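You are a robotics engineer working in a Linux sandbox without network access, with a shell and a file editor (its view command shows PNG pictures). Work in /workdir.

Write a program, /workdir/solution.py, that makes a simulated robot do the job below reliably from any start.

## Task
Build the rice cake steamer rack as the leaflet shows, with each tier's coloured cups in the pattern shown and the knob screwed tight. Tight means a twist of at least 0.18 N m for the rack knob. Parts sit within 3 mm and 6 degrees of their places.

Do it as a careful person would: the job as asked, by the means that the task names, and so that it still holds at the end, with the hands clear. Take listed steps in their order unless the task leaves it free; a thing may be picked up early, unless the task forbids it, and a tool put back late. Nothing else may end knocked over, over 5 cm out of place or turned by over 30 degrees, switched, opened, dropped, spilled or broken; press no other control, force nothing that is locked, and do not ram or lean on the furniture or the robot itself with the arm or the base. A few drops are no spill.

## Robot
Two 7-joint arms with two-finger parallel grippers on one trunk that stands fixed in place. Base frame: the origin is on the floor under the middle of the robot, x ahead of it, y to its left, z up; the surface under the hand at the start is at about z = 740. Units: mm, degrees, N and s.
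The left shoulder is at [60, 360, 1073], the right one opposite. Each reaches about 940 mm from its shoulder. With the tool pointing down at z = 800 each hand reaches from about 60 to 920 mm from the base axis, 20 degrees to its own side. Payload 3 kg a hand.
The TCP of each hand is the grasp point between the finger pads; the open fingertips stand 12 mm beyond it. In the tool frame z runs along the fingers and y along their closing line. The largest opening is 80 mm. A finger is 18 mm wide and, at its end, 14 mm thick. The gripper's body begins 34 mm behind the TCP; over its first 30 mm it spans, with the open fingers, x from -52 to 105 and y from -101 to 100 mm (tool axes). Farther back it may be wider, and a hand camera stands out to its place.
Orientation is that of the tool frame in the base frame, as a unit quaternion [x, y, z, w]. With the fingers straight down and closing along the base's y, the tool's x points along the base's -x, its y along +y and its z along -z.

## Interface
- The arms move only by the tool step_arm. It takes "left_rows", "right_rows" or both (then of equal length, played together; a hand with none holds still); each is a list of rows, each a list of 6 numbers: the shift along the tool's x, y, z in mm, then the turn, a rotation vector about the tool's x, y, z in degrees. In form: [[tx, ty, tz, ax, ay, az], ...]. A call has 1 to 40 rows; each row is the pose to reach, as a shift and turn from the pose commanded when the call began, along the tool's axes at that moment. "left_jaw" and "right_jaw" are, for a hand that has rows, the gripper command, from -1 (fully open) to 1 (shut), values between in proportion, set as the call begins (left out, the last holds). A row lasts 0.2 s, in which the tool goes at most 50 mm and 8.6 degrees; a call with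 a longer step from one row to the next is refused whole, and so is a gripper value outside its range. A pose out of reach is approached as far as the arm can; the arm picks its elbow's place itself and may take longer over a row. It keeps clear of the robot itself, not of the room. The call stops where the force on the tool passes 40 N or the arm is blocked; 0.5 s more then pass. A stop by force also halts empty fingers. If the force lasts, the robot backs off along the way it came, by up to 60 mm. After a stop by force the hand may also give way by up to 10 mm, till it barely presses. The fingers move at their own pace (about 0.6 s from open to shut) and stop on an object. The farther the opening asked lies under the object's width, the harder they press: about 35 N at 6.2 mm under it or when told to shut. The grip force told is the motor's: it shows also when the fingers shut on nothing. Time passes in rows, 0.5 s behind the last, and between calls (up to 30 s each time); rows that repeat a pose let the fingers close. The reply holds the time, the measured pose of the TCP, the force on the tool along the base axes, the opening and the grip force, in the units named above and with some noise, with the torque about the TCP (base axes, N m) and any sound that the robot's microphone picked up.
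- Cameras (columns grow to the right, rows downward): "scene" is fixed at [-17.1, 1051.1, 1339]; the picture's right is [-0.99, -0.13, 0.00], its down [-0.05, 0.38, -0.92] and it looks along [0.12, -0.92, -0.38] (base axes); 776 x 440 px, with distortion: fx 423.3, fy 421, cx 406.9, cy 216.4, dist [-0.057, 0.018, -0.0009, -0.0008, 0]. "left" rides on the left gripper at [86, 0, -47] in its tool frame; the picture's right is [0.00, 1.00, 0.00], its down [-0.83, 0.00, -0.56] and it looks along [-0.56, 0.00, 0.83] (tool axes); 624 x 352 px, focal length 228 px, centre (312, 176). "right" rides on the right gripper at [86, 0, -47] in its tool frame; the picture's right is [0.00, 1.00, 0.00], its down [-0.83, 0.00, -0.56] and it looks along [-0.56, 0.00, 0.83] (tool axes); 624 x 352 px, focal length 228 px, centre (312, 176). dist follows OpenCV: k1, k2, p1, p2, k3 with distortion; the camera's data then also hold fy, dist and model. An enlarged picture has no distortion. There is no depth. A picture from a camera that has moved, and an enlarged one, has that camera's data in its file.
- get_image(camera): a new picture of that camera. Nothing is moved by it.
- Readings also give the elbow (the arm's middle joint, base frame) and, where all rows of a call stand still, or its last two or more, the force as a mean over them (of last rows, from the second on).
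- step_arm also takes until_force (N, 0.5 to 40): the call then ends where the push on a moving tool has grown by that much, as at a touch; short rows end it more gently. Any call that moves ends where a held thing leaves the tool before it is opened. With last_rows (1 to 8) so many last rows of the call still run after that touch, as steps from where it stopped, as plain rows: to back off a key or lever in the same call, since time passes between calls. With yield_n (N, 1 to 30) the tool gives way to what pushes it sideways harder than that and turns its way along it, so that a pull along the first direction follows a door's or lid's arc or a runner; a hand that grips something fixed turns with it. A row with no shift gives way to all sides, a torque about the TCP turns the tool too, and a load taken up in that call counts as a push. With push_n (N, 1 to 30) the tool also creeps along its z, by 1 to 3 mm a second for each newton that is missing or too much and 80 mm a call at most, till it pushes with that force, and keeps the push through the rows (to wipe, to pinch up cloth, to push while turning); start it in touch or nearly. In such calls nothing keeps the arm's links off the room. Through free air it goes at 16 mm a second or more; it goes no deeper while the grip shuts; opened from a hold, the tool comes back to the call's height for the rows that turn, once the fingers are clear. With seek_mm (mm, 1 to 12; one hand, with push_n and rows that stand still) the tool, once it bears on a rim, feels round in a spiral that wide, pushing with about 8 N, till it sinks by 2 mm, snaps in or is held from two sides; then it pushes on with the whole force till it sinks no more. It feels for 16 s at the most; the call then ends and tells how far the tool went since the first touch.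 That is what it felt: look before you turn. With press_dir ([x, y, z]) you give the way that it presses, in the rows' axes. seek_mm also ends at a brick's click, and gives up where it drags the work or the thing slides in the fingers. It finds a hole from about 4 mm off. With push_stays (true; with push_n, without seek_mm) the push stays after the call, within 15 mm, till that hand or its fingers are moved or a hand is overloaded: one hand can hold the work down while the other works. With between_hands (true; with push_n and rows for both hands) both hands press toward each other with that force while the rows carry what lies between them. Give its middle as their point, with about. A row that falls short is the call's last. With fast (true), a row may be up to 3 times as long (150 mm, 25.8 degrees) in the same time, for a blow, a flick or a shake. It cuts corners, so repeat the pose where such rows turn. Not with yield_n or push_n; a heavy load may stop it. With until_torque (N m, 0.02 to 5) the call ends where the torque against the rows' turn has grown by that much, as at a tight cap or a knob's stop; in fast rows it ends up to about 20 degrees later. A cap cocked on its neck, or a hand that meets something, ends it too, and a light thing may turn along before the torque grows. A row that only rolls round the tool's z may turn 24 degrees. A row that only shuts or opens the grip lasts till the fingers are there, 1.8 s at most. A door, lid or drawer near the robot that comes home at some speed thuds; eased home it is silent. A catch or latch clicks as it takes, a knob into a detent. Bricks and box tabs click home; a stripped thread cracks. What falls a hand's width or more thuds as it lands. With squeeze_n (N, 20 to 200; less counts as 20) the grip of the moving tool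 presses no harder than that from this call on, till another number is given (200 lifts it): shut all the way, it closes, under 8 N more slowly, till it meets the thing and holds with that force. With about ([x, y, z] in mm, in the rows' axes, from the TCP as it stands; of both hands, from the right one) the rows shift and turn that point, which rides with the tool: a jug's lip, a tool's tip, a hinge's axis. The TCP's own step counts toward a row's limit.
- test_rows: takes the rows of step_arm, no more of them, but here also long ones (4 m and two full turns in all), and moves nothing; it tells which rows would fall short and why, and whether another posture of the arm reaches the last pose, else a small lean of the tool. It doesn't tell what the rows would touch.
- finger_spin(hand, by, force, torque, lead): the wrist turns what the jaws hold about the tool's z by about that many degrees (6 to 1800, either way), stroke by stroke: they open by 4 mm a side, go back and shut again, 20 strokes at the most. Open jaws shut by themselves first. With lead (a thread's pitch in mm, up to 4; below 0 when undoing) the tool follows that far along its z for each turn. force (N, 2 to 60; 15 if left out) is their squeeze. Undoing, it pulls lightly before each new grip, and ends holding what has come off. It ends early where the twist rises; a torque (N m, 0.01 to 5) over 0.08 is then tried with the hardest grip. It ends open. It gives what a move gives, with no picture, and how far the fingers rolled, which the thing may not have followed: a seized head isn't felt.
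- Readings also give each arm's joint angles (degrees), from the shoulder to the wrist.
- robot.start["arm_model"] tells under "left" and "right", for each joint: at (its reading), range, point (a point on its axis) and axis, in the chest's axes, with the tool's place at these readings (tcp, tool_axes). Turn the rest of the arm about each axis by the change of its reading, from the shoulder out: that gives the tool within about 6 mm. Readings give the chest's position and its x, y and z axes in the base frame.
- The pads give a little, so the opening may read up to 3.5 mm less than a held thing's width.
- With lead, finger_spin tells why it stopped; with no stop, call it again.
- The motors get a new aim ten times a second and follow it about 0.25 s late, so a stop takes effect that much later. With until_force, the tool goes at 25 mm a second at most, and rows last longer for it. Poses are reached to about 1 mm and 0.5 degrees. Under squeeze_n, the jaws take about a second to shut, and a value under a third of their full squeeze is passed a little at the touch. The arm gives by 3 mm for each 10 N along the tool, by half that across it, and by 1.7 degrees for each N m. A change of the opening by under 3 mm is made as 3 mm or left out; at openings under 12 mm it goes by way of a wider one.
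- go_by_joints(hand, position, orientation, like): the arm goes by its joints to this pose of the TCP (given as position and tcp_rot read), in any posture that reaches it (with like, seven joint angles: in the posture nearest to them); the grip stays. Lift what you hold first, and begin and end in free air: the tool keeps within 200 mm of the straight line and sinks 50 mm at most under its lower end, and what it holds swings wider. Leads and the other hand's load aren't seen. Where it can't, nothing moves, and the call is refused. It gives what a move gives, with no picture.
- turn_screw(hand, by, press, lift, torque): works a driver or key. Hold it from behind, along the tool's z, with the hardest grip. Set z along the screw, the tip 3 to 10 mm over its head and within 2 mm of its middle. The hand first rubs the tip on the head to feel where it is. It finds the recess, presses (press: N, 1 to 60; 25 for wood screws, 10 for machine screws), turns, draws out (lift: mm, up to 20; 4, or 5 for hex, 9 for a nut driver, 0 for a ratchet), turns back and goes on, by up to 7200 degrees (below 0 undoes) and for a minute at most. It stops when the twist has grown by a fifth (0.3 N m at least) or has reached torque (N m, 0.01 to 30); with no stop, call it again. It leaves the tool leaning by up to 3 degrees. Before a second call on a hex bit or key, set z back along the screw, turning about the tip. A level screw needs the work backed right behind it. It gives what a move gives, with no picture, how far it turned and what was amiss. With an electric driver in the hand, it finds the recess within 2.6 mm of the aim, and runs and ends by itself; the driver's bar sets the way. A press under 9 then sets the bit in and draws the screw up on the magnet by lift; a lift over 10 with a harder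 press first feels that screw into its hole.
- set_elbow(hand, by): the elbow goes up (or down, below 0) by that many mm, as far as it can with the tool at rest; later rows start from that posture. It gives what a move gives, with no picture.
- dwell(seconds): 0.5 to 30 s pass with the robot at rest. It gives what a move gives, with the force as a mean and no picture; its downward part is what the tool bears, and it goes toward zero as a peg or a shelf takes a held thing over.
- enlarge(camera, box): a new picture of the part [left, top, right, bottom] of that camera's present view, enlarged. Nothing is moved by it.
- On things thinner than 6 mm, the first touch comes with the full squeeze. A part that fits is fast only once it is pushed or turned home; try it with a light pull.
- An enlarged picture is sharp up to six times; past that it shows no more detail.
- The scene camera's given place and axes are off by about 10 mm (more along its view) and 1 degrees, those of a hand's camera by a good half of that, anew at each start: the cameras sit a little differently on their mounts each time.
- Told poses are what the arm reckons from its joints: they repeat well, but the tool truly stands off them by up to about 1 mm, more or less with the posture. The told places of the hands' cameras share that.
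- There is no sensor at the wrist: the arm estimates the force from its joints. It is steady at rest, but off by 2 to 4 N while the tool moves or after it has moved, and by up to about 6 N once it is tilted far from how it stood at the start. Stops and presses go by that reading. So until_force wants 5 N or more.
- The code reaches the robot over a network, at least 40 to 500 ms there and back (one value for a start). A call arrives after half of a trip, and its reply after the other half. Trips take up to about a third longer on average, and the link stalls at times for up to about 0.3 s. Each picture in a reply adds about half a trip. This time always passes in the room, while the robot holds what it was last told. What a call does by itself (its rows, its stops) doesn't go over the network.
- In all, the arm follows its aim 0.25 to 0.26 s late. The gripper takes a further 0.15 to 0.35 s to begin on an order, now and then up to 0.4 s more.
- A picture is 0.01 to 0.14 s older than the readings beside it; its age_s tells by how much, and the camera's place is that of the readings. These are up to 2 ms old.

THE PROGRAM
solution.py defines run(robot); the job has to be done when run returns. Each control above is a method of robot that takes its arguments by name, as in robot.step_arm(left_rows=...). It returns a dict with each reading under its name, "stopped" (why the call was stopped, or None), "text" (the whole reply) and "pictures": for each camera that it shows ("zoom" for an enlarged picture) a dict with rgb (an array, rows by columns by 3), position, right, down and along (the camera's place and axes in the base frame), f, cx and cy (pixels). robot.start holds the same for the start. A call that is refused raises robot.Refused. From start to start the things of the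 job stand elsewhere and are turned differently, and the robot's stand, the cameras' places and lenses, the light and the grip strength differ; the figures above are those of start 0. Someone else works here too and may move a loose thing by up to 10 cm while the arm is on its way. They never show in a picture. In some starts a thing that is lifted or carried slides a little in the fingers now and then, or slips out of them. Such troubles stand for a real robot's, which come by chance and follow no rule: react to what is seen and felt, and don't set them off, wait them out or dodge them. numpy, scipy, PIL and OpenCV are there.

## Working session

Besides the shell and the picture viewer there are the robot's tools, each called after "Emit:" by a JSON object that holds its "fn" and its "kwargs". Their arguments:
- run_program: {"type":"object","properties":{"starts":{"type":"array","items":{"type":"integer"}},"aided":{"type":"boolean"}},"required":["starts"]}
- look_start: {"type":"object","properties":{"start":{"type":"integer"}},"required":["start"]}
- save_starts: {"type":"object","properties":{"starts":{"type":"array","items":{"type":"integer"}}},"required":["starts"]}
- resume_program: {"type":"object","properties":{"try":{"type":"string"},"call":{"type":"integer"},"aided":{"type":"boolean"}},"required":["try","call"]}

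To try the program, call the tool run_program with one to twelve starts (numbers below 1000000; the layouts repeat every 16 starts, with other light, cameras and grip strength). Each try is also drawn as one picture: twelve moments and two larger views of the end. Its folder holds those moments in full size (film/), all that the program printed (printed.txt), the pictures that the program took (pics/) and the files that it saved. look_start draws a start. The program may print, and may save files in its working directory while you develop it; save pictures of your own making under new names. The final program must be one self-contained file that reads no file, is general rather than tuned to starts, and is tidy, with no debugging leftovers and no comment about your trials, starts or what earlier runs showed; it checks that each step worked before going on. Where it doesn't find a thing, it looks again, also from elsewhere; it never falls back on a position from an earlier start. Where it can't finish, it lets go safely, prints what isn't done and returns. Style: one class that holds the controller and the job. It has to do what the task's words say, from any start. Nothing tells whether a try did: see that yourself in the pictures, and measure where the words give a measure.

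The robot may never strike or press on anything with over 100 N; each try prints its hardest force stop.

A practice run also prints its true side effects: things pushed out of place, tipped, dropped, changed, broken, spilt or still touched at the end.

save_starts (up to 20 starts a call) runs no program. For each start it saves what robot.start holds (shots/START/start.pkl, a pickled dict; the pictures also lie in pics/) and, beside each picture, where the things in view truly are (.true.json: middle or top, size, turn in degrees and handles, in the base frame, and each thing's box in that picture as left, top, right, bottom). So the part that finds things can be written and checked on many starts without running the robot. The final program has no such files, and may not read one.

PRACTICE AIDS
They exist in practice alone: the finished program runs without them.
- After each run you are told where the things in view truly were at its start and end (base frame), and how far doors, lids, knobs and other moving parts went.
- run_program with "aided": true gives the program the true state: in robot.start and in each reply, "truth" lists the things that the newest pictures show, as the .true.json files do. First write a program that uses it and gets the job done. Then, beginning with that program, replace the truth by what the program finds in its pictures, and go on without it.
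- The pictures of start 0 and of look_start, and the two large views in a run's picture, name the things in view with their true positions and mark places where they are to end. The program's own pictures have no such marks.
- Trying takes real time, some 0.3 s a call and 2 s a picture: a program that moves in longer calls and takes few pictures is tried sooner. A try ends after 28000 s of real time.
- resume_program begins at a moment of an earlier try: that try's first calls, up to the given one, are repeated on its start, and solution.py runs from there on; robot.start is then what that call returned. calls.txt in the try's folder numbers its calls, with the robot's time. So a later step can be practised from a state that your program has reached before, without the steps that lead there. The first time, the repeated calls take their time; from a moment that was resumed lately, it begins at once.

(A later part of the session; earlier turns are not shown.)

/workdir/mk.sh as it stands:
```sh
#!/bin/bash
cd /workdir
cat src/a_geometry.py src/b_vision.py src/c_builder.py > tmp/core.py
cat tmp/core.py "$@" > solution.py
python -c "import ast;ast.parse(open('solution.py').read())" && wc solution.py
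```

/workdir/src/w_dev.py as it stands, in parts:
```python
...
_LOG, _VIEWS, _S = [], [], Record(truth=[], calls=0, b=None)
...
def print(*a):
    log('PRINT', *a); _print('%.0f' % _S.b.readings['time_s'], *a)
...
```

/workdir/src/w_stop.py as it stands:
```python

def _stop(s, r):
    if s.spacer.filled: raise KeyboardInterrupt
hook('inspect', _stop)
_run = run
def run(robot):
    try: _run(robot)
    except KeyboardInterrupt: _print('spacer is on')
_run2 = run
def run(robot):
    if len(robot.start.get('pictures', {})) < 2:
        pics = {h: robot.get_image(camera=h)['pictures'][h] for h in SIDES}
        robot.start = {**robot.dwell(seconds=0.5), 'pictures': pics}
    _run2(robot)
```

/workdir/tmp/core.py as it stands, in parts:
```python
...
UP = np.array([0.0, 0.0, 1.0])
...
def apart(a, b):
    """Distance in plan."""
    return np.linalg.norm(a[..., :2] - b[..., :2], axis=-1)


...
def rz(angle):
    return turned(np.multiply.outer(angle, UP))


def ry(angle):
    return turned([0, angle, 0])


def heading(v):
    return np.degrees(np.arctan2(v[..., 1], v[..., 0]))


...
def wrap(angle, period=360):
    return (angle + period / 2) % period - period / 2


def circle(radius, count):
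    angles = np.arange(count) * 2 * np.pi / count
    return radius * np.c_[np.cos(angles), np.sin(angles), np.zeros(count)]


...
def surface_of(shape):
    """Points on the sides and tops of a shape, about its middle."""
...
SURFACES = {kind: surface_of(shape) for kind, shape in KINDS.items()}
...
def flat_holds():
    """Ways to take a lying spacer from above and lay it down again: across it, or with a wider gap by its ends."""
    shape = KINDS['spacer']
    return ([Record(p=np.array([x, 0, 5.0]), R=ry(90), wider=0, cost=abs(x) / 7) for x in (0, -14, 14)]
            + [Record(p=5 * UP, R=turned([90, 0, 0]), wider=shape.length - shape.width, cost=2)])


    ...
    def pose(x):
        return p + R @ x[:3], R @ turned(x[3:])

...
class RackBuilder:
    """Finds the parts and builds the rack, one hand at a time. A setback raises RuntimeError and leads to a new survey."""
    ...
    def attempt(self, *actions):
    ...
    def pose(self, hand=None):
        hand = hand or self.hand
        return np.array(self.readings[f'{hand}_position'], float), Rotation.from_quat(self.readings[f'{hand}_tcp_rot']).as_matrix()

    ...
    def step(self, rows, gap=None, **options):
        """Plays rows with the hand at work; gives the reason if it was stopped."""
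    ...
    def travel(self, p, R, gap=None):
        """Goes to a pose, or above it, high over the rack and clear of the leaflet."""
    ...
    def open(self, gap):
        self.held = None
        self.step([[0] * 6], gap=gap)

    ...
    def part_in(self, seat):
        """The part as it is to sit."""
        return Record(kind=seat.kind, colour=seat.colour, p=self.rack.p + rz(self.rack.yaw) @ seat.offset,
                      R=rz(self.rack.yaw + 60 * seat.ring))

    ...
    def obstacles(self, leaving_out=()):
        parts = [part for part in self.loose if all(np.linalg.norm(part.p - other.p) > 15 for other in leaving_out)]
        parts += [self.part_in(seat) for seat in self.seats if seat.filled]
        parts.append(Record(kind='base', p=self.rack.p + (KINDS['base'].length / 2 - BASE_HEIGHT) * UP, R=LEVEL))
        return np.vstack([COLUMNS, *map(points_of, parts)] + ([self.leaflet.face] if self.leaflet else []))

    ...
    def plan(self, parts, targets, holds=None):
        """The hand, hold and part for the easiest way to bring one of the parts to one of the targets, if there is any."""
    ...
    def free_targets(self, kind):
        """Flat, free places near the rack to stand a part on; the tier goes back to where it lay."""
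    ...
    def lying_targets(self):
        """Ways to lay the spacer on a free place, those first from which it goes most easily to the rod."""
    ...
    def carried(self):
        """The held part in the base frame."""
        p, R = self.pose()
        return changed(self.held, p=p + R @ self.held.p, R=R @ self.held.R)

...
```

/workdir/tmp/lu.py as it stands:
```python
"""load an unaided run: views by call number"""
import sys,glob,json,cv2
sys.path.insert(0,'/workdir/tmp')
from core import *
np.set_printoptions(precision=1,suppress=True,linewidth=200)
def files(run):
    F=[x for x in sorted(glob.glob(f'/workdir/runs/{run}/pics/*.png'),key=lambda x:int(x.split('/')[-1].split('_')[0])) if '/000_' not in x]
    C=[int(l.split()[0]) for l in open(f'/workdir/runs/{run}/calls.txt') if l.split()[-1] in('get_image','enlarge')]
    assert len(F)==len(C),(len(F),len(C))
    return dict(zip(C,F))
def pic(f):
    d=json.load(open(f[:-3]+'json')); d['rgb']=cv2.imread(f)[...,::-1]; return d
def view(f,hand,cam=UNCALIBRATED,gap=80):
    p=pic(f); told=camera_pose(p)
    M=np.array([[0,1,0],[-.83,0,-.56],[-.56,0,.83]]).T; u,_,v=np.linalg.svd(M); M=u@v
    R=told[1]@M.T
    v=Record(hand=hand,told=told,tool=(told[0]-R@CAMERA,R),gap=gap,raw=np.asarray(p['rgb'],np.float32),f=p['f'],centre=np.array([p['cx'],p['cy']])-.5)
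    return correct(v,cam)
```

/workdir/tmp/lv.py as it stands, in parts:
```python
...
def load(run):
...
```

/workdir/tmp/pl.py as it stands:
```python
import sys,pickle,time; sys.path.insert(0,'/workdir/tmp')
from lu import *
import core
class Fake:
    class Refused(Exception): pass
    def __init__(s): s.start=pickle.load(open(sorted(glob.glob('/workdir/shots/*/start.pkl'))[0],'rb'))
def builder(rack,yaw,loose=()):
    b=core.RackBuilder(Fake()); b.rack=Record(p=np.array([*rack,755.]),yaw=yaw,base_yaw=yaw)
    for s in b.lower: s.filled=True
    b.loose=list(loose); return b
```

```bash
cd /workdir && grep -v "PLAN 1 0 0 ('[a-z]*', ' spacer .* q-1" runs/030_start2068/dev.txt | tail -52 | cut -c1-210
```

```text
 446.4 #55 PLAN 1 0 None None
 446.4 #55 PLAN 1 0 None None
 446.4 #55 PLAN 1 0 None None
 446.4 #55 PLAN 1 0 None None
 446.4 #55 PLAN 1 0 None None
 446.4 #55 PLAN 8 1 31.00 ('right', ' spacer [365.7 -22.1 750.1] tilt90.8 q0.82', 'pitch 180', 75.0, np.float64(18.5))
 460.3 #57     fit 1 (4, 2.5, 6)  spacer [366.1 -23.  749. ] tilt90.6 q0.72 err[ 0.1 -0.  -1. ] T.tilt90 T.yaw-165
 460.3 #57     fit 1 (4, 0.5, 3)  spacer [366.3 -22.9 750.4] tilt90.3 q0.64 err[0.3 0.1 0.4] T.tilt90 T.yaw-165
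 460.3 #57     fit 1 (4, 0.5, 3)  spacer [366.  -22.2 758.5] tilt89.4 q0.42 err[-0.   0.8  8.5] T.tilt90 T.yaw-165
 462.9 #59     fit 2 (4, 2.5, 6)  spacer [367.  -23.1 748.8] tilt90.9 q0.79 err[ 1.  -0.1 -1.2] T.tilt90 T.yaw-165
 462.9 #59     fit 2 (4, 0.5, 3)  spacer [366.1 -23.1 750.2] tilt90.5 q0.79 err[ 0.1 -0.1  0.2] T.tilt90 T.yaw-165
 462.9 #59     fit 2 (4, 0.5, 3)  spacer [365.1 -22.3 758.3] tilt89.7 q0.44 err[-0.9  0.7  8.3] T.tilt90 T.yaw-165
 470.4 #62   shut spacer [366.5, -23.2, 755.0] 51.80 37.30
 472.8 #64   hold before [0.4 0.  4.9] [0.0, -1.0, 0.0]
 472.8 #64   hold [-0.2 -0.2  5.4] [-0.012, -1.0, -0.002] 51.80  spacer [366.9 -23.8 892.5] tilt90.3 q0.86 err[-0.1  0.2 -0.5] T.tilt90 T.yaw-165
 472.8 #64 PLAN 1 0 None None
 472.8 #64 PLAN 1 0 None None
 472.8 #64 PLAN 1 0 None None
 472.8 #64 PLAN 1 0 None None
 472.8 #64 PLAN 1 0 None None
 490.4 #68    reply right [695.8, -316.3, 755.5] [0.6, -0.7, 0.4] 51.80 ["stopped in row 15 (right hand): the force on the tool changed by as much as was asked; the commanded pose now lies on the row's line, as
 497.5 #70 PLAN 1 0 0 ('right', ' spacer [ 696.7 -316.   750.2] tilt90.1 q0.86', 'pitch -45', 44, np.float64(29.2))
 501.6 #72     fit 1 (4, 2.5, 6)  spacer [ 698.6 -313.9  749.5] tilt91.8 q0.55 err[ 0.6  1.1 -0.5] T.tilt90 T.yaw-151
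 501.6 #72     fit 1 (4, 0.5, 3)  spacer [ 696.6 -315.3  750.5] tilt90.4 q0.49 err[-1.4 -0.3  0.5] T.tilt90 T.yaw-151
 501.6 #72     fit 1 (4, 0.5, 3)  spacer [ 696.5 -316.1  758.5] tilt90.1 q0.38 err[-1.5 -1.1  8.5] T.tilt90 T.yaw-151
 504.2 #74     fit 2 (4, 2.5, 6)  spacer [ 697.4 -314.4  749.8] tilt92.9 q0.65 err[-0.6  0.6 -0.2] T.tilt90 T.yaw-151
 504.2 #74     fit 2 (4, 0.5, 3)  spacer [ 697.3 -314.4  750.4] tilt92.0 q0.63 err[-0.7  0.6  0.4] T.tilt90 T.yaw-151
 504.2 #74     fit 2 (4, 0.5, 3)  spacer [ 697.5 -315.7  758.5] tilt89.8 q0.32 err[-0.5 -0.7  8.5] T.tilt90 T.yaw-151
 516.2 #82   shut spacer [705.9, -330.5, 755.6] 21.40 36.70
 527.0 #86   track False 14 [492.2   1.  755. ] -81.06 -81.06 err[0.2 0.  0. ] T.tilt0 T.yaw-81
 530.2 #88   track True 140 [491.9   1.  755. ] -81.10 -81.10 err[-0.1  0.   0. ] T.tilt0 T.yaw-81
 533.4 #90   track True 140 [491.8   1.  755. ] -81.07 -81.07 err[-0.2  0.   0. ] T.tilt0 T.yaw-81
 538.0 #91   JOINTS right [493.9  -4.4 935.8] [ -21.   21.   53.  129.   47.   40. -117.] [233.1, -356.1, 1350.0]
 538.0 #92   hold before [ 7.8 -0.  15.7] [-0.707, 0.0, -0.707]
 538.0 #92   hold [ 8.5 -0.  17. ] [-0.7, 0.002, -0.714] 21.40  spacer [491.8   1.4 917.8] tilt1.1 q0.84 err[-0.2  0.4 -1.2] T.tilt3 T.yaw-17
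 550.6 #100   ROD spacer True [ 0.   0.  -0.3] [0.8, -0.1, 1.8]
 556.9 #104   track True 140 [492.3  -0.4 755. ] -81.10 -81.10 err[ 0.3 -0.4  0. ] T.tilt0 T.yaw-81
 559.9 #106   track True 140 [492.7  -0.3 755. ] -81.10 -81.10 err[ 0.7 -0.3  0. ] T.tilt0 T.yaw-81
 559.9 #106     fit 2 (4, 3, 5) pink cup [502.3 -63.2 770.5] tilt1.9 q0.81 err[ 0.3 -0.2  0.5] T.tilt0 T.yaw108
 559.9 #106   sits True pink 0 off [-0.3  0.3  0.5]
 559.9 #106     fit 2 (4, 3, 5) green cup [551.4 -22.8 769.5] tilt1.6 q0.69 err[ 0.4  0.2 -0.5] T.tilt0 T.yaw7
 559.9 #106   sits True green 1 off [-1.   0.5 -0.5]
 559.9 #106     fit 2 (4, 3, 5) pink cup [542.7  41.2 770. ] tilt1.4 q0.66 err[-0.3  0.2 -0. ] T.tilt0 T.yaw-61
 559.9 #106   sits True pink 2 off [ 0.2  1.2 -0. ]
 559.9 #106     fit 2 (4, 3, 5) green cup [482.1  62.7 770. ] tilt2.0 q0.71 err[ 0.1 -0.3 -0. ] T.tilt0 T.yaw115
 559.9 #106   sits True green 3 off [-0.7 -0.3 -0. ]
 559.9 #106     fit 2 (4, 3, 5) pink cup [433.5  22.9 770.9] tilt3.2 q0.83 err[ 0.5 -0.1  0.9] T.tilt0 T.yaw-110
 559.9 #106   sits True pink 4 off [0.5 0.1 0.9]
 559.9 #106     fit 2 (4, 3, 5) green cup [443.  -40.3 770.4] tilt3.5 q0.84 err[-0.  -0.3  0.4] T.tilt0 T.yaw-66
 559.9 #106   sits True green 5 off [0.  0.2 0.4]
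 559.9 #106     fit 2 (4, 3, 5)  spacer [491.8   0.1 781.1] tilt0.5 q0.69 err[-0.2  0.1 -0.9] T.tilt0 T.yaw-18
 559.9 #106   sits True None 0 off [-0.9  0.3 -0.9]
```

```bash
cd /workdir && cat > src/w_d3.py <<'E'
# drop the spacer several times beside or on the rack, with the hand at rest
def follow(s, poses, leeway=12, **o):
    if s.held and s.held.kind == 'spacer' and not s.held.flat and _S.n < 4 and s.pose()[0][2] > 860 and not _S.busy:
        _S.n += 1; _S.busy = True
        rng = np.random.default_rng(_S.n + int(abs(s.robot.start['pictures']['left']['rgb'].astype(int).sum())))
        c = s.rack.p
        aim_at = c + rng.uniform(*((105, 150) if _S.n < 4 else (65, 110))) * rz(heading(s.pose()[0] - c) + rng.uniform(-50, 50))[:, 0]
        p, R = s.pose(); q = p + (aim_at - s.carried().p) * [1, 1, 0]
        s.attempt(lambda: s.travel(q, R)); s.open(44); s.step([[0] * 6] * 3, gap=0); _S.busy = False
        raise RuntimeError('DEV DROP spacer at %s' % (aim_at - c))
    return _follow(s, poses, leeway, **o)
_S.n, _S.busy = 0, False
_follow = RackBuilder.follow
RackBuilder.follow = follow
SETBACKS_IN_A_ROW = 10
E
./mk.sh src/w_dev.py src/w_d3.py src/w_stop.py
```

```text
 1619 10420 83138 solution.py
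```

Emit:
{"fn": "run_program", "kwargs": {"starts": [2000,2051,2085,2119,2153,2187], "aided": true}}

```text
start 2000: the program ran to its end; ended at 974 s after 482 calls; force stops 0; side effects: none; picture: runs/031_start2000/film.png
truly, at the start (base frame, mm): steamer rack base middle [575.0, -172.0, 800.0], turned -87.0 degrees; pink cake cup middle [672.0, 173.0, 762.0], turned -108.0 degrees; green cake cup middle [405.0, 122.0, 762.0], turned 64.0 degrees; pink cake cup middle [715.0, 254.0, 759.0], turned 135.0 degrees; green cake cup middle [498.0, 126.0, 762.0], turned -90.0 degrees; pink cake cup middle [492.0, 206.0, 762.0], turned 55.0 degrees; green cake cup middle [688.0, 19.0, 762.0], turned 125.0 degrees; yellow cake cup middle [485.0, 18.0, 762.0], turned 95.0 degrees; yellow cake cup middle [696.0, 92.0, 762.0], turned 6.0 degrees; purple cake cup middle [413.0, 338.0, 754.0], turned -49.0 degrees; yellow cake cup middle [564.0, 46.0, 762.0], turned -172.0 degrees; yellow cake cup middle [576.0, 318.0, 754.0], turned -161.0 degrees; purple cake cup middle [580.0, 209.0, 762.0], turned -90.0 degrees; spacer tube middle [405.0, -233.0, 766.0], turned 18.0 degrees; steamer rack tier middle [598.0, -442.0, 767.0], turned 29.0 degrees; rack knob middle [367.0, -406.0, 755.0], turned -8.0 degrees
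truly, at the end (base frame, mm): steamer rack base middle [574.0, -172.0, 800.0], turned -87.0 degrees; pink cake cup middle [630.0, -137.0, 770.0], turned -144.0 degrees; green cake cup middle [573.0, -108.0, 770.0], turned 129.0 degrees; pink cake cup middle [518.0, -142.0, 770.0], turned 118.0 degrees; green cake cup middle [521.0, -206.0, 770.0], turned 153.0 degrees; pink cake cup middle [577.0, -236.0, 770.0], turned -22.0 degrees; green cake cup middle [630.0, -201.0, 770.0], turned 57.0 degrees; yellow cake cup middle [485.0, 18.0, 762.0], turned 95.0 degrees; yellow cake cup middle [696.0, 92.0, 762.0], turned 6.0 degrees; purple cake cup middle [413.0, 338.0, 754.0], turned -49.0 degrees; yellow cake cup middle [556.0, 152.0, 767.0], turned -141.0 degrees; yellow cake cup middle [576.0, 318.0, 754.0], turned -161.0 degrees; purple cake cup middle [580.0, 209.0, 762.0], turned -90.0 degrees; spacer tube middle [575.0, -172.0, 782.0], turned 59.0 degrees; steamer rack tier middle [598.0, -442.0, 767.0], turned 29.0 degrees; rack knob middle [367.0, -406.0, 755.0], turned -8.0 degrees
327 Setback: DEV DROP spacer at [ -97.4 -111.7    0. ]
392 Setback: DEV DROP spacer at [ -22.7 -140.1    0. ]
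522 Setback: the left arm fell short
526 Setback: DEV DROP spacer at [ 52.2 116.    0. ]
589 Setback: the hand met something on its way to the spacer
649 Setback: the hand met something on its way to the spacer
709 Setback: the hand met something on its way to the spacer
777 Setback: DEV DROP spacer at [22.5 65.2  0. ]
real 1497 s, 482 calls
spacer is on

start 2051: the program ran to its end; ended at 533 s after 336 calls; force stops 0; side effects: none; picture: runs/031_start2051/film.png
truly, at the start (base frame, mm): steamer rack base middle [572.0, -77.0, 800.0], turned -101.0 degrees; pink cake cup middle [591.0, 230.0, 762.0], turned -90.0 degrees; green cake cup middle [373.0, 135.0, 759.0], turned 118.0 degrees; pink cake cup middle [458.0, 434.0, 754.0], turned -60.0 degrees; green cake cup middle [726.0, 312.0, 759.0], turned 115.0 degrees; pink cake cup middle [547.0, 456.0, 754.0], turned 82.0 degrees; green cake cup middle [520.0, 164.0, 762.0], turned 2.0 degrees; yellow cake cup middle [497.0, 243.0, 762.0], turned -6.0 degrees; yellow cake cup middle [709.0, 152.0, 762.0], turned 36.0 degrees; purple cake cup middle [424.0, 300.0, 762.0], turned -3.0 degrees; yellow cake cup middle [592.0, 147.0, 762.0], turned -90.0 degrees; yellow cake cup middle [425.0, 230.0, 762.0], turned -90.0 degrees; purple cake cup middle [591.0, 313.0, 762.0], turned -90.0 degrees; spacer tube middle [384.0, -185.0, 766.0], turned 3.0 degrees; steamer rack tier middle [595.0, -336.0, 767.0], turned 6.0 degrees; rack knob middle [358.0, -375.0, 755.0], turned -35.0 degrees
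truly, at the end (base frame, mm): steamer rack base middle [572.0, -77.0, 800.0], turned -101.0 degrees; pink cake cup middle [523.0, -35.0, 770.0], turned -71.0 degrees; green cake cup middle [511.0, -97.0, 770.0], turned -107.0 degrees; pink cake cup middle [632.0, -56.0, 770.0], turned -141.0 degrees; green cake cup middle [584.0, -14.0, 770.0], turned 65.0 degrees; pink cake cup middle [561.0, -139.0, 770.0], turned -12.0 degrees; green cake cup middle [621.0, -119.0, 770.0], turned -9.0 degrees; yellow cake cup middle [497.0, 243.0, 762.0], turned -6.0 degrees; yellow cake cup middle [709.0, 152.0, 762.0], turned 36.0 degrees; purple cake cup middle [424.0, 300.0, 762.0], turned -3.0 degrees; yellow cake cup middle [592.0, 147.0, 762.0], turned -90.0 degrees; yellow cake cup middle [426.0, 230.0, 762.0], turned -90.0 degrees; purple cake cup middle [592.0, 313.0, 762.0], turned -90.0 degrees; spacer tube middle [572.0, -76.0, 782.0], turned -149.0 degrees; steamer rack tier middle [595.0, -336.0, 767.0], turned 6.0 degrees; rack knob middle [358.0, -375.0, 755.0], turned -35.0 degrees
280 Setback: DEV DROP spacer at [-101.2  -43.3    0. ]
336 Setback: DEV DROP spacer at [-111.4   13.4    0. ]
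390 Setback: DEV DROP spacer at [-105.  -70.    0.]
448 Setback: DEV DROP spacer at [-42.6 -57.4   0. ]
real 815 s, 336 calls
spacer is on

start 2085: the program ran to its end; ended at 882 s after 507 calls; force stops 0; side effects: rack spacer on the floor; picture: runs/031_start2085/film.png
truly, at the start (base frame, mm): steamer rack base middle [579.0, 29.0, 800.0], turned -89.0 degrees; pink cake cup middle [484.0, 409.0, 758.0], turned -89.0 degrees; green cake cup middle [520.0, 206.0, 762.0], turned -80.0 degrees; pink cake cup middle [702.0, 466.0, 754.0], turned -131.0 degrees; green cake cup middle [488.0, 285.0, 762.0], turned 170.0 degrees; pink cake cup middle [608.0, 211.0, 762.0], turned -151.0 degrees; green cake cup middle [672.0, 293.0, 762.0], turned 69.0 degrees; yellow cake cup middle [353.0, 211.0, 758.0], turned 13.0 degrees; yellow cake cup middle [403.0, 465.0, 754.0], turned 129.0 degrees; purple cake cup middle [653.0, 366.0, 762.0], turned 179.0 degrees; yellow cake cup middle [598.0, 475.0, 754.0], turned -108.0 degrees; yellow cake cup middle [416.0, 308.0, 762.0], turned 11.0 degrees; purple cake cup middle [572.0, 355.0, 762.0], turned -90.0 degrees; spacer tube middle [446.0, -112.0, 766.0], turned 85.0 degrees; steamer rack tier middle [616.0, -330.0, 767.0], turned 8.0 degrees; rack knob middle [566.0, -116.0, 755.0], turned 55.0 degrees
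truly, at the end (base frame, mm): steamer rack base middle [491.0, 25.0, 800.0], turned -91.0 degrees; pink cake cup middle [436.0, 57.0, 770.0], turned 45.0 degrees; green cake cup middle [546.0, -7.0, 770.0], turned -101.0 degrees; pink cake cup middle [547.0, 55.0, 770.0], turned 158.0 degrees; green cake cup middle [434.0, -7.0, 770.0], turned -128.0 degrees; pink cake cup middle [491.0, -39.0, 770.0], turned -122.0 degrees; green cake cup middle [492.0, 88.0, 770.0], turned 69.0 degrees; yellow cake cup middle [353.0, 211.0, 758.0], turned 13.0 degrees; yellow cake cup middle [403.0, 465.0, 754.0], turned 129.0 degrees; purple cake cup middle [653.0, 366.0, 762.0], turned 179.0 degrees; yellow cake cup middle [598.0, 475.0, 754.0], turned -108.0 degrees; yellow cake cup middle [416.0, 308.0, 762.0], turned 11.0 degrees; purple cake cup middle [572.0, 355.0, 762.0], turned -90.0 degrees; spacer tube middle [349.0, -161.0, 10.0], turned 32.0 degrees; steamer rack tier middle [616.0, -330.0, 767.0], turned 8.0 degrees; rack knob middle [566.0, -116.0, 755.0], turned 55.0 degrees
51 Setback: the base is not in sight
334 Setback: DEV DROP spacer at [ -22.  -129.4    0. ]
393 Setback: DEV DROP spacer at [ -34.2 -105.1    0. ]
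453 Setback: DEV DROP spacer at [-102.9  -72.6    0. ]
513 Setback: DEV DROP spacer at [-68.6   9.5   0. ]
544 Setback: no spacer is in sight and in reach
594 Setback: no spacer is in sight and in reach
740 Setback: no spacer is in sight and in reach
779 Setback: no spacer is in sight and in reach
818 Setback: no spacer is in sight and in reach
862 Setback: no spacer is in sight and in reach
882 Not done: spacer, tier, upper cups, knob, tightening the knob.
real 1307 s, 507 calls

start 2119: the program ran to its end; ended at 668 s after 384 calls; force stops 0; side effects: none; picture: runs/031_start2119/film.png
truly, at the start (base frame, mm): steamer rack base middle [477.0, 72.0, 800.0], turned -83.0 degrees; pink cake cup middle [401.0, 343.0, 762.0], turned -27.0 degrees; green cake cup middle [271.0, 225.0, 758.0], turned -116.0 degrees; pink cake cup middle [689.0, 393.0, 754.0], turned 17.0 degrees; green cake cup middle [660.0, 304.0, 754.0], turned 82.0 degrees; pink cake cup middle [403.0, 535.0, 754.0], turned 178.0 degrees; green cake cup middle [562.0, 226.0, 762.0], turned 79.0 degrees; yellow cake cup middle [409.0, 247.0, 762.0], turned -90.0 degrees; yellow cake cup middle [561.0, 387.0, 762.0], turned -162.0 degrees; purple cake cup middle [606.0, 506.0, 754.0], turned -135.0 degrees; yellow cake cup middle [492.0, 247.0, 762.0], turned -90.0 degrees; yellow cake cup middle [260.0, 379.0, 754.0], turned 82.0 degrees; purple cake cup middle [492.0, 413.0, 762.0], turned -90.0 degrees; spacer tube middle [272.0, -292.0, 766.0], turned 177.0 degrees; steamer rack tier middle [425.0, -165.0, 767.0], turned 93.0 degrees; rack knob middle [259.0, -207.0, 755.0], turned 174.0 degrees
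truly, at the end (base frame, mm): steamer rack base middle [476.0, 72.0, 800.0], turned -83.0 degrees; pink cake cup middle [418.0, 96.0, 770.0], turned 50.0 degrees; green cake cup middle [469.0, 135.0, 770.0], turned 17.0 degrees; pink cake cup middle [485.0, 8.0, 770.0], turned -57.0 degrees; green cake cup middle [535.0, 46.0, 770.0], turned 70.0 degrees; pink cake cup middle [527.0, 109.0, 770.0], turned 94.0 degrees; green cake cup middle [426.0, 33.0, 770.0], turned 136.0 degrees; yellow cake cup middle [409.0, 247.0, 762.0], turned -90.0 degrees; yellow cake cup middle [561.0, 387.0, 762.0], turned -162.0 degrees; purple cake cup middle [606.0, 506.0, 754.0], turned -135.0 degrees; yellow cake cup middle [492.0, 247.0, 762.0], turned -90.0 degrees; yellow cake cup middle [260.0, 379.0, 754.0], turned 82.0 degrees; purple cake cup middle [492.0, 413.0, 762.0], turned -90.0 degrees; spacer tube middle [477.0, 72.0, 782.0], turned -145.0 degrees; steamer rack tier middle [425.0, -165.0, 767.0], turned 93.0 degrees; rack knob middle [259.0, -207.0, 755.0], turned 174.0 degrees
263 Setback: the cup did not go home
409 Setback: DEV DROP spacer at [-85.  -65.4   0. ]
469 Setback: DEV DROP spacer at [-87.9 -98.2   0. ]
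529 Setback: DEV DROP spacer at [  -5.2 -111.5    0. ]
588 Setback: DEV DROP spacer at [  -8.4 -107.8    0. ]
real 999 s, 384 calls
spacer is on

start 2153: the program ran to its end; ended at 1231 s after 616 calls; force stops 0; side effects: none; picture: runs/031_start2153/film.png
truly, at the start (base frame, mm): steamer rack base middle [586.0, -167.0, 800.0], turned -90.0 degrees; pink cake cup middle [541.0, 22.0, 762.0], turned 162.0 degrees; green cake cup middle [390.0, 8.0, 762.0], turned 19.0 degrees; pink cake cup middle [795.0, 116.0, 754.0], turned 46.0 degrees; green cake cup middle [508.0, 102.0, 762.0], turned -134.0 degrees; pink cake cup middle [621.0, 318.0, 754.0], turned -154.0 degrees; green cake cup middle [824.0, 208.0, 754.0], turned 53.0 degrees; yellow cake cup middle [698.0, 60.0, 762.0], turned 65.0 degrees; yellow cake cup middle [674.0, 215.0, 762.0], turned -128.0 degrees; purple cake cup middle [487.0, 184.0, 762.0], turned -137.0 degrees; yellow cake cup middle [623.0, -4.0, 759.0], turned -172.0 degrees; yellow cake cup middle [401.0, 228.0, 762.0], turned 94.0 degrees; purple cake cup middle [591.0, 213.0, 762.0], turned -90.0 degrees; spacer tube middle [709.0, -242.0, 766.0], turned -7.0 degrees; steamer rack tier middle [605.0, -425.0, 767.0], turned -72.0 degrees; rack knob middle [392.0, -470.0, 763.0], turned 138.0 degrees
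truly, at the end (base frame, mm): steamer rack base middle [586.0, -167.0, 800.0], turned -90.0 degrees; pink cake cup middle [583.0, -234.0, 776.0], turned 152.0 degrees; green cake cup middle [532.0, -198.0, 770.0], turned 98.0 degrees; pink cake cup middle [533.0, -135.0, 770.0], turned 66.0 degrees; green cake cup middle [642.0, -197.0, 770.0], turned -127.0 degrees; pink cake cup middle [643.0, -136.0, 770.0], turned 143.0 degrees; green cake cup middle [587.0, -102.0, 770.0], turned 63.0 degrees; yellow cake cup middle [698.0, 60.0, 762.0], turned 65.0 degrees; purple cake cup middle [487.0, 184.0, 762.0], turned -137.0 degrees; yellow cake cup middle [623.0, -4.0, 759.0], turned -172.0 degrees; yellow cake cup middle [401.0, 228.0, 762.0], turned 94.0 degrees; purple cake cup middle [592.0, 213.0, 762.0], turned -90.0 degrees; spacer tube middle [611.0, -209.0, 770.0], turned 29.0 degrees; steamer rack tier middle [605.0, -425.0, 767.0], turned -72.0 degrees; rack knob middle [392.0, -470.0, 763.0], turned 138.0 degrees; white cake box inner wall middle [408.0, 610.0, 741.0], turned to -0.0 degrees (shut 90.0, open 0.0)
truly, parts that move: white cake box inner wall turns from 90 (shut) to 0 (open) degrees: -0 at the start, -0 to -0 on the way, -0 at the end
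323 Setback: DEV DROP spacer at [  31.3 -121.3    0. ]
389 Setback: DEV DROP spacer at [  36.3 -137.     0. ]
422 Setback: no pink cup is in sight and in reach
471 Setback: no pink cup is in sight and in reach
516 Setback: no spacer is in sight and in reach
570 Setback: no pink cup is in sight and in reach
619 Setback: no pink cup is in sight and in reach
662 Setback: no spacer is in sight and in reach
728 Setback: no spacer is in sight and in reach
758 Setback: no pink cup is in sight and in reach
879 Setback: the right arm fell short
998 Setback: no spacer is in sight and in reach
1037 Setback: no spacer is in sight and in reach
1094 Setback: no spacer is in sight and in reach
1129 Setback: no pink cup is in sight and in reach
1173 Setback: no spacer is in sight and in reach
1215 Setback: no spacer is in sight and in reach
1231 Not done: spacer, tier, upper cups, knob, tightening the knob.
real 2158 s, 616 calls

start 2187: the program ran to its end; ended at 634 s after 361 calls; force stops 0; side effects: none; picture: runs/031_start2187/film.png
truly, at the start (base frame, mm): steamer rack base middle [513.0, 69.0, 800.0], turned -86.0 degrees; pink cake cup middle [496.0, 336.0, 762.0], turned -37.0 degrees; green cake cup middle [305.0, 527.0, 754.0], turned 18.0 degrees; pink cake cup middle [585.0, 465.0, 759.0], turned -47.0 degrees; green cake cup middle [409.0, 330.0, 762.0], turned -90.0 degrees; pink cake cup middle [294.0, 213.0, 762.0], turned 158.0 degrees; green cake cup middle [612.0, 219.0, 762.0], turned 88.0 degrees; yellow cake cup middle [419.0, 252.0, 762.0], turned 115.0 degrees; yellow cake cup middle [414.0, 523.0, 754.0], turned -176.0 degrees; purple cake cup middle [355.0, 416.0, 762.0], turned -137.0 degrees; yellow cake cup middle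 [601.0, 360.0, 762.0], turned -94.0 degrees; yellow cake cup middle [537.0, 245.0, 762.0], turned -111.0 degrees; purple cake cup middle [492.0, 413.0, 762.0], turned -90.0 degrees; spacer tube middle [299.0, -147.0, 774.0], turned 88.0 degrees; steamer rack tier middle [487.0, -272.0, 767.0], turned 18.0 degrees; rack knob middle [329.0, -281.0, 763.0], turned -94.0 degrees
truly, at the end (base frame, mm): steamer rack base middle [513.0, 69.0, 800.0], turned -86.0 degrees; pink cake cup middle [519.0, 5.0, 770.0], turned -110.0 degrees; green cake cup middle [509.0, 132.0, 770.0], turned 89.0 degrees; pink cake cup middle [567.0, 105.0, 770.0], turned -106.0 degrees; green cake cup middle [461.0, 33.0, 770.0], turned -46.0 degrees; pink cake cup middle [456.0, 97.0, 770.0], turned 43.0 degrees; green cake cup middle [571.0, 42.0, 770.0], turned 70.0 degrees; yellow cake cup middle [419.0, 252.0, 762.0], turned 115.0 degrees; yellow cake cup middle [414.0, 523.0, 754.0], turned -176.0 degrees; purple cake cup middle [355.0, 416.0, 762.0], turned -137.0 degrees; yellow cake cup middle [601.0, 360.0, 762.0], turned -94.0 degrees; yellow cake cup middle [537.0, 245.0, 762.0], turned -111.0 degrees; purple cake cup middle [492.0, 413.0, 762.0], turned -90.0 degrees; spacer tube middle [512.0, 69.0, 782.0], turned 113.0 degrees; steamer rack tier middle [487.0, -272.0, 767.0], turned 18.0 degrees; rack knob middle [329.0, -281.0, 763.0], turned -94.0 degrees
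315 Setback: DEV DROP spacer at [-70.3 -85.2   0. ]
380 Setback: DEV DROP spacer at [-127.2  -57.7    0. ]
445 Setback: DEV DROP spacer at [-108.1  -43.     0. ]
510 Setback: DEV DROP spacer at [-38.3 -78.8   0. ]
real 934 s, 361 calls
spacer is on
```

```bash
cd /workdir && f() { awk -v a=$2 -v b=$3 '$1+0>=a && $1+0<=b' runs/031_start$1/dev.txt | grep -v "PLAN 1 0 .*q-1\|PLAN 1 0 None\|sits\|fit . (4, 0.5\|fit . (4, 3, 5)\|track True\|tier \|knob \|purple\|JOINTS" | sed 's/np.float64//; s/mounts.*//' | cut -c1-165; }; f 2000 490 780 | grep -v " yellow cup \[[^5]" | head -70
```

```text
 492.1 #255    reply right [423.2, 196.1, 762.9] [-0.4, 0.6, 0.5] 52.20 ["stopped in row 4 (right hand): the force on the tool changed by as much as was asked; the c
 497.3 #257 PLAN 1 0 0 ('left', ' spacer [423.9 196.3 755.5] tilt90.3 q0.64', 'pitch -45', 44, (15.7))
 506.1 #260     fit 1 (4, 2.5, 6)  spacer [422.3 196.4 755.5] tilt89.6 q0.59 err[ 1.3  1.4 -2.5] T.tilt90 T.yaw-147
 508.8 #262     fit 2 (4, 2.5, 6)  spacer [421.8 196.2 755.2] tilt88.6 q0.56 err[ 0.8  1.2 -2.8] T.tilt90 T.yaw-147
 516.6 #265   shut spacer [431.6, 182.4, 763.4] 21.20 35.30
 519.4 #267    reply left [591.4, -4.4, 924.6] [0.1, 2.1, -2.1] 21.20 ['left hand out of reach, approached as far as the arm can: row 7 (row 7: the arm is stretched;
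 522.3 #267 PRINT Setback: the left arm fell short
 522.3 #268    reply left [591.1, -5.0, 924.5] [0.2, 1.8, -1.2] 44.40 ['heard: thud'] 
 525.5 #269 PRINT Setback: DEV DROP spacer at [ 52.2 116.    0. ]
 564.3 #293 SURVEY 4 rack [ 574.7 -171.7  755. ] -87.31 leaflet (array([ 783.5, -107.4,  740. ]), 231) 
 564.3 #293      yellow cup [576.4 319.6 754.7] tilt7.1 q0.79 m1.39 err[0.4 1.6 0.7] T.tilt0 T.yaw-161
 564.3 #293      yellow cup [556.5 153.9 765.9] tilt69.2 q0.64 m1.24 err[ 0.5  1.9 -1.1] T.tilt74 T.yaw-141
 564.3 #293       spacer [568.2 -34.  751.3] tilt83.2 q0.58 m0.72 err[2.2 0.  1.3] T.tilt90 T.yaw-37
 564.3 #293       spacer [310.4 700.1 751.2] tilt96.2 q0.87 m0.61 err[-110.6  505.1   -6.8] T.tilt90 T.yaw-147
 564.3 #293 PLAN 1 0 0 ('right', ' spacer [568.2 -34.  751.3] tilt83.2 q0.58', 'pitch -45', 44, (13.7))
 579.9 #295     fit 1 (4, 2.5, 6)  spacer [568.  -35.2 750.9] tilt82.9 q0.51 err[ 2.  -1.2  0.9] T.tilt90 T.yaw-37
 582.7 #297     fit 2 (4, 2.5, 6)  spacer [568.1 -34.8 748.7] tilt81.9 q0.54 err[ 2.1 -0.8 -1.3] T.tilt90 T.yaw-37
 584.3 #299    reply right [579.0, -23.2, 761.7] [1.7, 0.5, 1.2] 43.80 ["stopped in row 19 (right hand): the force on the tool changed by as much as was asked; the c
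 588.9 #299 PRINT Setback: the hand met something on its way to the spacer
 623.6 #321 SURVEY 5 rack [ 576.  -171.5  755. ] -86.94 leaflet (array([ 789.1, -113.5,  740. ]), 221) 
 623.6 #321      yellow cup [575.9 319.6 754.4] tilt5.9 q0.77 m1.37 err[-0.1  1.6  0.4] T.tilt0 T.yaw-161
 623.6 #321      yellow cup [556.5 154.3 765.9] tilt70.1 q0.64 m1.24 err[ 0.5  2.3 -1.1] T.tilt74 T.yaw-141
 623.6 #321       spacer [566.7 -32.9 749.6] tilt86.2 q0.66 m0.81 err[ 0.7  1.1 -0.4] T.tilt90 T.yaw-37
 623.6 #321 PLAN 1 0 0 ('left', ' spacer [566.7 -32.9 749.6] tilt86.2 q0.66', 'pitch -45', 44, (18.9))
 638.7 #323     fit 1 (4, 2.5, 6)  spacer [566.3 -33.7 749.3] tilt86.9 q0.54 err[ 0.3  0.3 -0.7] T.tilt90 T.yaw-37
 641.7 #325     fit 2 (4, 2.5, 6)  spacer [566.3 -34.1 749.8] tilt90.5 q0.62 err[ 0.3 -0.1 -0.2] T.tilt90 T.yaw-37
 644.1 #327    reply left [576.3, -20.8, 760.1] [0.2, 0.7, 1.5] 44.10 ["stopped in row 19 (left hand): the force on the tool changed by as much as was asked; the com
 648.6 #327 PRINT Setback: the hand met something on its way to the spacer
 684.1 #349 SURVEY 6 rack [ 574.5 -171.9  755. ] -87.30 leaflet (array([ 784.7, -105.4,  740. ]), 229) 
 684.1 #349      yellow cup [575.6 319.3 754.5] tilt4.4 q0.74 m1.34 err[-0.4  1.3  0.5] T.tilt0 T.yaw-161
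 684.1 #349      yellow cup [556.2 154.  766. ] tilt71.5 q0.65 m1.25 err[ 0.2  2.  -1. ] T.tilt74 T.yaw-141
 684.1 #349       spacer [567.2 -32.8 749.5] tilt87.8 q0.59 m0.75 err[ 1.2  1.2 -0.5] T.tilt90 T.yaw-37
 684.1 #349 PLAN 1 0 0 ('right', ' spacer [567.2 -32.8 749.5] tilt87.8 q0.59', 'pitch -45', 44, (20.1))
 700.0 #351     fit 1 (4, 2.5, 6)  spacer [565.7 -34.1 749.2] tilt87.8 q0.54 err[-0.3 -0.1 -0.8] T.tilt90 T.yaw-37
 703.0 #353     fit 2 (4, 2.5, 6)  spacer [565.7 -33.9 749.9] tilt86.9 q0.64 err[-0.3  0.1 -0.1] T.tilt90 T.yaw-37
 704.6 #355    reply right [575.6, -20.0, 761.3] [1.3, 1.4, 0.2] 44.10 ["stopped in row 19 (right hand): the force on the tool changed by as much as was asked; the c
 709.2 #355 PRINT Setback: the hand met something on its way to the spacer
 744.3 #377 SURVEY 7 rack [ 576.  -171.6  755. ] -86.93 leaflet (array([ 782.6, -103. ,  740. ]), 231) 
 744.3 #377      yellow cup [576.4 319.5 753.9] tilt3.8 q0.87 m1.47 err[ 0.4  1.5 -0.1] T.tilt0 T.yaw-161
 744.3 #377      yellow cup [556.6 154.3 766.3] tilt68.8 q0.63 m1.23 err[ 0.6  2.3 -0.7] T.tilt74 T.yaw-141
 744.3 #377       spacer [566.9 -33.3 750.1] tilt88.1 q0.68 m0.82 err[0.9 0.7 0.1] T.tilt90 T.yaw-37
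 744.3 #377 PLAN 1 0 0 ('left', ' spacer [566.9 -33.3 750.1] tilt88.1 q0.68', 'pitch -45', 44, (19.3))
 759.1 #379     fit 1 (4, 2.5, 6)  spacer [566.2 -34.  749.7] tilt88.0 q0.53 err[ 0.2  0.  -0.3] T.tilt90 T.yaw-37
 762.2 #381     fit 2 (4, 2.5, 6)  spacer [566.3 -34.5 750.2] tilt91.9 q0.64 err[ 0.3 -0.5  0.2] T.tilt90 T.yaw-37
 763.7 #383    reply left [576.7, -21.6, 758.8] [-0.6, 0.6, 1.5] 44.10 ["stopped in row 20 (left hand): the force on the tool changed by as much as was asked; the co
 769.9 #384   shut spacer [576.7, -21.6, 758.8] 21.20 35.00
 774.0 #387    reply left [608.1, -92.8, 927.3] [1.9, 1.6, 0.5] 44.10 ['heard: thud'] 
 777.3 #388 PRINT Setback: DEV DROP spacer at [22.5 65.2  0. ]
```

```bash
cd /workdir && f() { awk -v a=$2 -v b=$3 '$1+0>=a && $1+0<=b' runs/031_start$1/dev.txt | grep -v "PLAN 1 0 .*q-1\|PLAN . 0 None\|sits True\|fit . (4, 0.5\|fit . (4, 3, 5)\|track True\|tier \|knob \|purple\|yellow\|JOINTS" | sed 's/np.float64//; s/mounts.*//' | cut -c1-150; }; f 2085 510 745 | head -36; echo; f 2153 388 520 | head -24
```

```text
 510.3 #326    reply right [421.6, 33.7, 926.5] [0.3, 0.0, 2.1] 44.50 ['heard: thud'] 
 511.3 #327    reply right [421.6, 33.7, 926.4] [0.4, -0.1, 1.9] 0.00 ['heard: thud, thud'] 
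 512.9 #327 PRINT Setback: DEV DROP spacer at [-68.6   9.5   0. ]
 543.5 #349 SURVEY 6 rack [491.1  24.1 755. ] -90.59 leaflet (array([787.4,  20.1, 740. ]), 250) 
 543.5 #349       spacer [957.3 698.3 751.1] tilt90.9 q0.58 m0.40 err[569.3 747.3 -14.9] T.tilt0 T.yaw84
 543.5 #349       spacer [914.7 702.2 758.9] tilt89.9 q0.51 m0.34 err[526.7 751.2  -7.1] T.tilt0 T.yaw84
 543.5 #349 PLAN 8 1 None None
 543.5 #349 PLAN 8 1 None None
 543.5 #349 PRINT Setback: no spacer is in sight and in reach
 593.5 #370 SURVEY 7 rack [490.   24.2 755. ] -90.47 leaflet (array([781.6,  39.7, 740. ]), 265) 
 593.5 #370       spacer [ 963.6 -467.3  758.7] tilt91.2 q0.54 m0.44 err[ 614.6 -306.3  748.7] T.tilt90 T.yaw32
 593.5 #370 PLAN 8 1 None None
 593.5 #370 PRINT Setback: no spacer is in sight and in reach
 635.3 #391   sits False pink 4 off [ 1.9  1.1 -1.3]
 635.3 #391 SURVEY 8 rack [491.   24.6 755. ] -90.57 leaflet (array([786.2,  22.6, 740. ]), 249) 
 635.3 #391      pink cup [437.7  61.3 775.6] tilt30.5 q0.86 m1.46 err[-0.3 -0.7 -0.4] T.tilt32 T.yaw-42
 635.3 #391       spacer [ 959.1 -500.8  766.1] tilt5.2 q0.53 m0.39 err[ 610.1 -339.8  756.1] T.tilt90 T.yaw32
 635.3 #391       spacer [ 937.4 -483.4  751. ] tilt91.8 q0.50 m0.38 err[ 588.4 -322.4  741. ] T.tilt90 T.yaw32
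 635.3 #391 PLAN 6 0 0 ('right', 'pink cup [437.7  61.3 775.6] tilt30.5 q0.86', 'pitch 35', 64, (12.7))
 656.2 #394     fit 1 (4, 2.5, 6) pink cup [437.3  59.1 778. ] tilt29.4 q1.00 err[-0.7 -2.9  2. ] T.tilt32 T.yaw-42
 658.4 #396     fit 2 (4, 2.5, 6) pink cup [437.4  59.3 777.8] tilt31.4 q1.00 err[-0.6 -2.7  1.8] T.tilt32 T.yaw-42
 658.4 #396 PLAN 6 0 0 ('right', 'pink cup [437.4  59.3 777.8] tilt31.4 q1.00', 'pitch 45', 64, (12.1))
 663.2 #399     fit 1 (4, 2.5, 6) pink cup [437.3  59.1 779.3] tilt29.9 q1.00 err[-0.7 -2.9  3.3] T.tilt32 T.yaw-42
 665.3 #401     fit 2 (4, 2.5, 6) pink cup [437.3  59.5 778. ] tilt30.2 q0.99 err[-0.7 -2.5  2. ] T.tilt32 T.yaw-42
 677.6 #409   shut cup [434.0, 53.2, 790.2] 43.70 16.80
 679.8 #411   hold before [-9.7  0.  10.3] [0.707, 0.0, -0.707]
 679.8 #411   hold [-9.5 -0.2 10.8] [0.731, 0.026, -0.682] 43.70 pink cup [437.5  58.8 915.4] tilt32.8 q1.00 err[-0.5 -2.2  0.4] T.tilt32 T.yaw-42
 694.0 #415    reply right [534.6, 213.8, 778.2] [0.5, 1.5, 2.4] 43.70 ["stopped in row 7 (right hand): the force on the tool changed by as much as wa
 699.0 #417 PLAN 1 0 0 ('left', 'pink cup [535.7 213.2 763.9] tilt0.4 q1.00', 'pitch 0', 64, (6.8))
 708.7 #420     fit 1 (4, 2.5, 6) pink cup [535.  214.2 762.8] tilt0.6 q0.90 err[-0.   0.2  0.8] T.tilt0 T.yaw15
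 710.8 #422     fit 2 (4, 2.5, 6) pink cup [535.1 213.9 761.8] tilt0.5 q0.78 err[ 0.1 -0.1 -0.2] T.tilt0 T.yaw15
 718.1 #425   shut cup [534.0, 217.2, 776.2] 44.10 16.60
 722.0 #428   hold before [-3.4 -0.  14. ] [0.0, 0.0, -1.0]
 722.0 #428   hold [-3.2  0.2 14.6] [0.009, 0.002, -1.0] 43.90 pink cup [436.   57.  895.5] tilt0.7 q0.74 err[-0.  -0.  -0.5] T.tilt1 T.yaw45
 731.7 #436   hold before [-3.2  0.2 14.6] [0.009, 0.002, -1.0]
 731.7 #436   hold [-2.9  0.4 14.4] [0.005, 0.003, -1.0] 43.90 pink cup [436.2  57.  771. ] tilt0.1 q0.62 err[-0.8  1.   0. ] T.tilt1 T.yaw45

 388.7 #219 PRINT Setback: DEV DROP spacer at [  36.3 -137.     0. ]
 421.7 #241   sits False pink 0 off [-1.9  0.5 -0.5]
 421.7 #241 SURVEY 3 rack [ 586.5 -166.2  755. ] -90.14 leaflet (array([ 766.9, -166.2,  740. ]), 216) 
 421.7 #241      pink cup [ 583.  -234.9  775.6] tilt55.8 q0.81 m1.41 err[ 1.   0.1 -1.4] T.tilt57 T.yaw159
 421.7 #241       spacer [ 609.7 -209.1  769. ] tilt98.2 q0.68 m0.88 err[-1.3 -0.1 -1. ] T.tilt97 T.yaw29
 421.7 #241 PLAN 8 1 None None
 421.7 #241 PRINT Setback: no pink cup is in sight and in reach
 470.9 #262 SURVEY 4 rack [ 585.9 -167.2  755. ] -89.95 leaflet (array([ 767.7, -166.2,  740. ]), 217) 
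 470.9 #262      pink cup [ 582.5 -235.1  776.1] tilt57.5 q0.73 m1.18 err[ 0.5 -0.1 -0.9] T.tilt57 T.yaw159
 470.9 #262       spacer [ 610.1 -208.9  768.7] tilt96.1 q0.72 m0.80 err[-0.9  0.1 -1.3] T.tilt97 T.yaw29
 470.9 #262 PLAN 8 1 None None
 470.9 #262 PRINT Setback: no pink cup is in sight and in reach
 515.8 #283 SURVEY 5 rack [ 586.5 -166.5  755. ] -90.16 leaflet (array([ 766.8, -167. ,  740. ]), 216) 
 515.8 #283       spacer [ 610.9 -207.9  768.3] tilt96.7 q0.69 m0.58 err[-0.1  1.1 -1.7] T.tilt97 T.yaw29
 515.8 #283 PLAN 8 1 None None
 515.8 #283 PRINT Setback: no spacer is in sight and in reach
```

```bash
cd /workdir && ./mk.sh && cat > tmp/cov3.py <<'E'
import sys; sys.path.insert(0,'/workdir/tmp')
from pl import *
S=pickle.load(open('/workdir/tmp/scenes.pkl','rb'))
rng=np.random.default_rng(2)
from collections import Counter; C=Counter()
solid=SURFACES['base'].copy()
plate=surface_of(Record(length=120.0, cones=(((0, 95.0), (15, 95.0)), ((15, 4.0), (120, 4.0)))))
for run in list(S)[::3]:
    rack,leaf,spots,loose=S[run]
    rings=np.vstack([circle(19,16)+64*rz(rack.yaw+60*k)[:,0]+[0,0,23-60] for k in range(6)])
    fine=np.vstack([plate,rings])
    b=builder(rack.p[:2],rack.yaw); b.leaflet,b.spots=leaf,spots
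    base=[q for q in loose if q.kind!='spacer']; b.loose=base
    LT=b.lying_targets(); n=0
    while n<8:
        r=rng.uniform(15,60); a=rng.uniform(0,360)
        sp=Record(kind='spacer',colour=None,p=rack.p+r*rz(a)[:,0]+rng.uniform(10.9,16)*UP,R=rz(rng.uniform(0,360))@ry(90+rng.uniform(-8,8)))
        for s in b.lower: s.filled=True
        core.SURFACES['base']=fine; b.loose=base
        o=(b.obstacles()-sp.p)@sp.R
        if ((np.hypot(o[:,0],o[:,1])<9.5)&(np.abs(o[:,2])<25)).any(): continue
        n+=1; b.loose=base+[sp]; out=[]
        for model in (solid,fine):
            core.SURFACES['base']=model
            for s in b.lower: s.filled=True
            order=sorted(b.lower,key=lambda s:apart(b.part_in(s).p,sp.p)); got=None
            for k in range(7):
                pl=b.plan([sp],b.free_targets('spacer')[:2]) or b.plan([sp],LT,flat_holds())
                if pl: got=k; break
                if k<6: order[k].filled=False
            out.append(got)
        C[tuple(g is not None for g in out)]+=1
        print(run[-4:],'r%.0f'%r,'z%.0f'%sp.p[2],'rel%.0f'%wrap(heading(sp.R[:,2])-a,180),out,end=' | ',flush=True)
print(C)
E
time python tmp/cov3.py
```

```text
 1504  9527 75768 solution.py
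2000 r27 z770 rel-74 [None, 2] | 2000 r19 z769 rel47 [None, None] | 2000 r20 z771 rel60 [None, None] | 2000 r27 z770 rel55 [None, None] | 2000 r19 z769 rel56 [None, None] | 2000 r27 z767 rel82 [None, None] | 2000 r16 z771 rel-80 [None, None] | 2000 r26 z768 rel48 [None, None] | 2051 r18 z770 rel-74 [None, None] | 2051 r32 z770 rel76 [None, 2] | 2051 r36 z770 rel-68 [None, None] | 2051 r21 z767 rel70 [None, None] | 2051 r22 z767 rel-63 [None, None] | 2051 r19 z770 rel65 [None, None] | 2051 r16 z769 rel59 [None, None] | 2051 r20 z770 rel80 [None, None] | 2102 r21 z766 rel-85 [None, None] | 2102 r27 z769 rel54 [None, 2] | 2102 r21 z771 rel56 [None, None] | 2102 r25 z768 rel-56 [None, 2] | 2102 r22 z766 rel79 [None, None] | 2102 r23 z770 rel75 [None, None] | 2102 r20 z769 rel46 [None, None] | 2102 r22 z771 rel82 [None, None] | 2153 r20 z768 rel46 [None, None] | 2153 r21 z771 rel43 [None, None] | 2153 r24 z768 rel63 [None, None] | 2153 r22 z768 rel-72 [None, None] | 2153 r20 z767 rel-72 [None, None] | 2153 r27 z767 rel76 [None, None] | 2153 r21 z769 rel-81 [None, None] | 2153 r33 z768 rel54 [None, 4] | Counter({(False, False): 27, (False, True): 5})
real	2m21.984s
user	2m19.125s
sys	0m2.312s
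```

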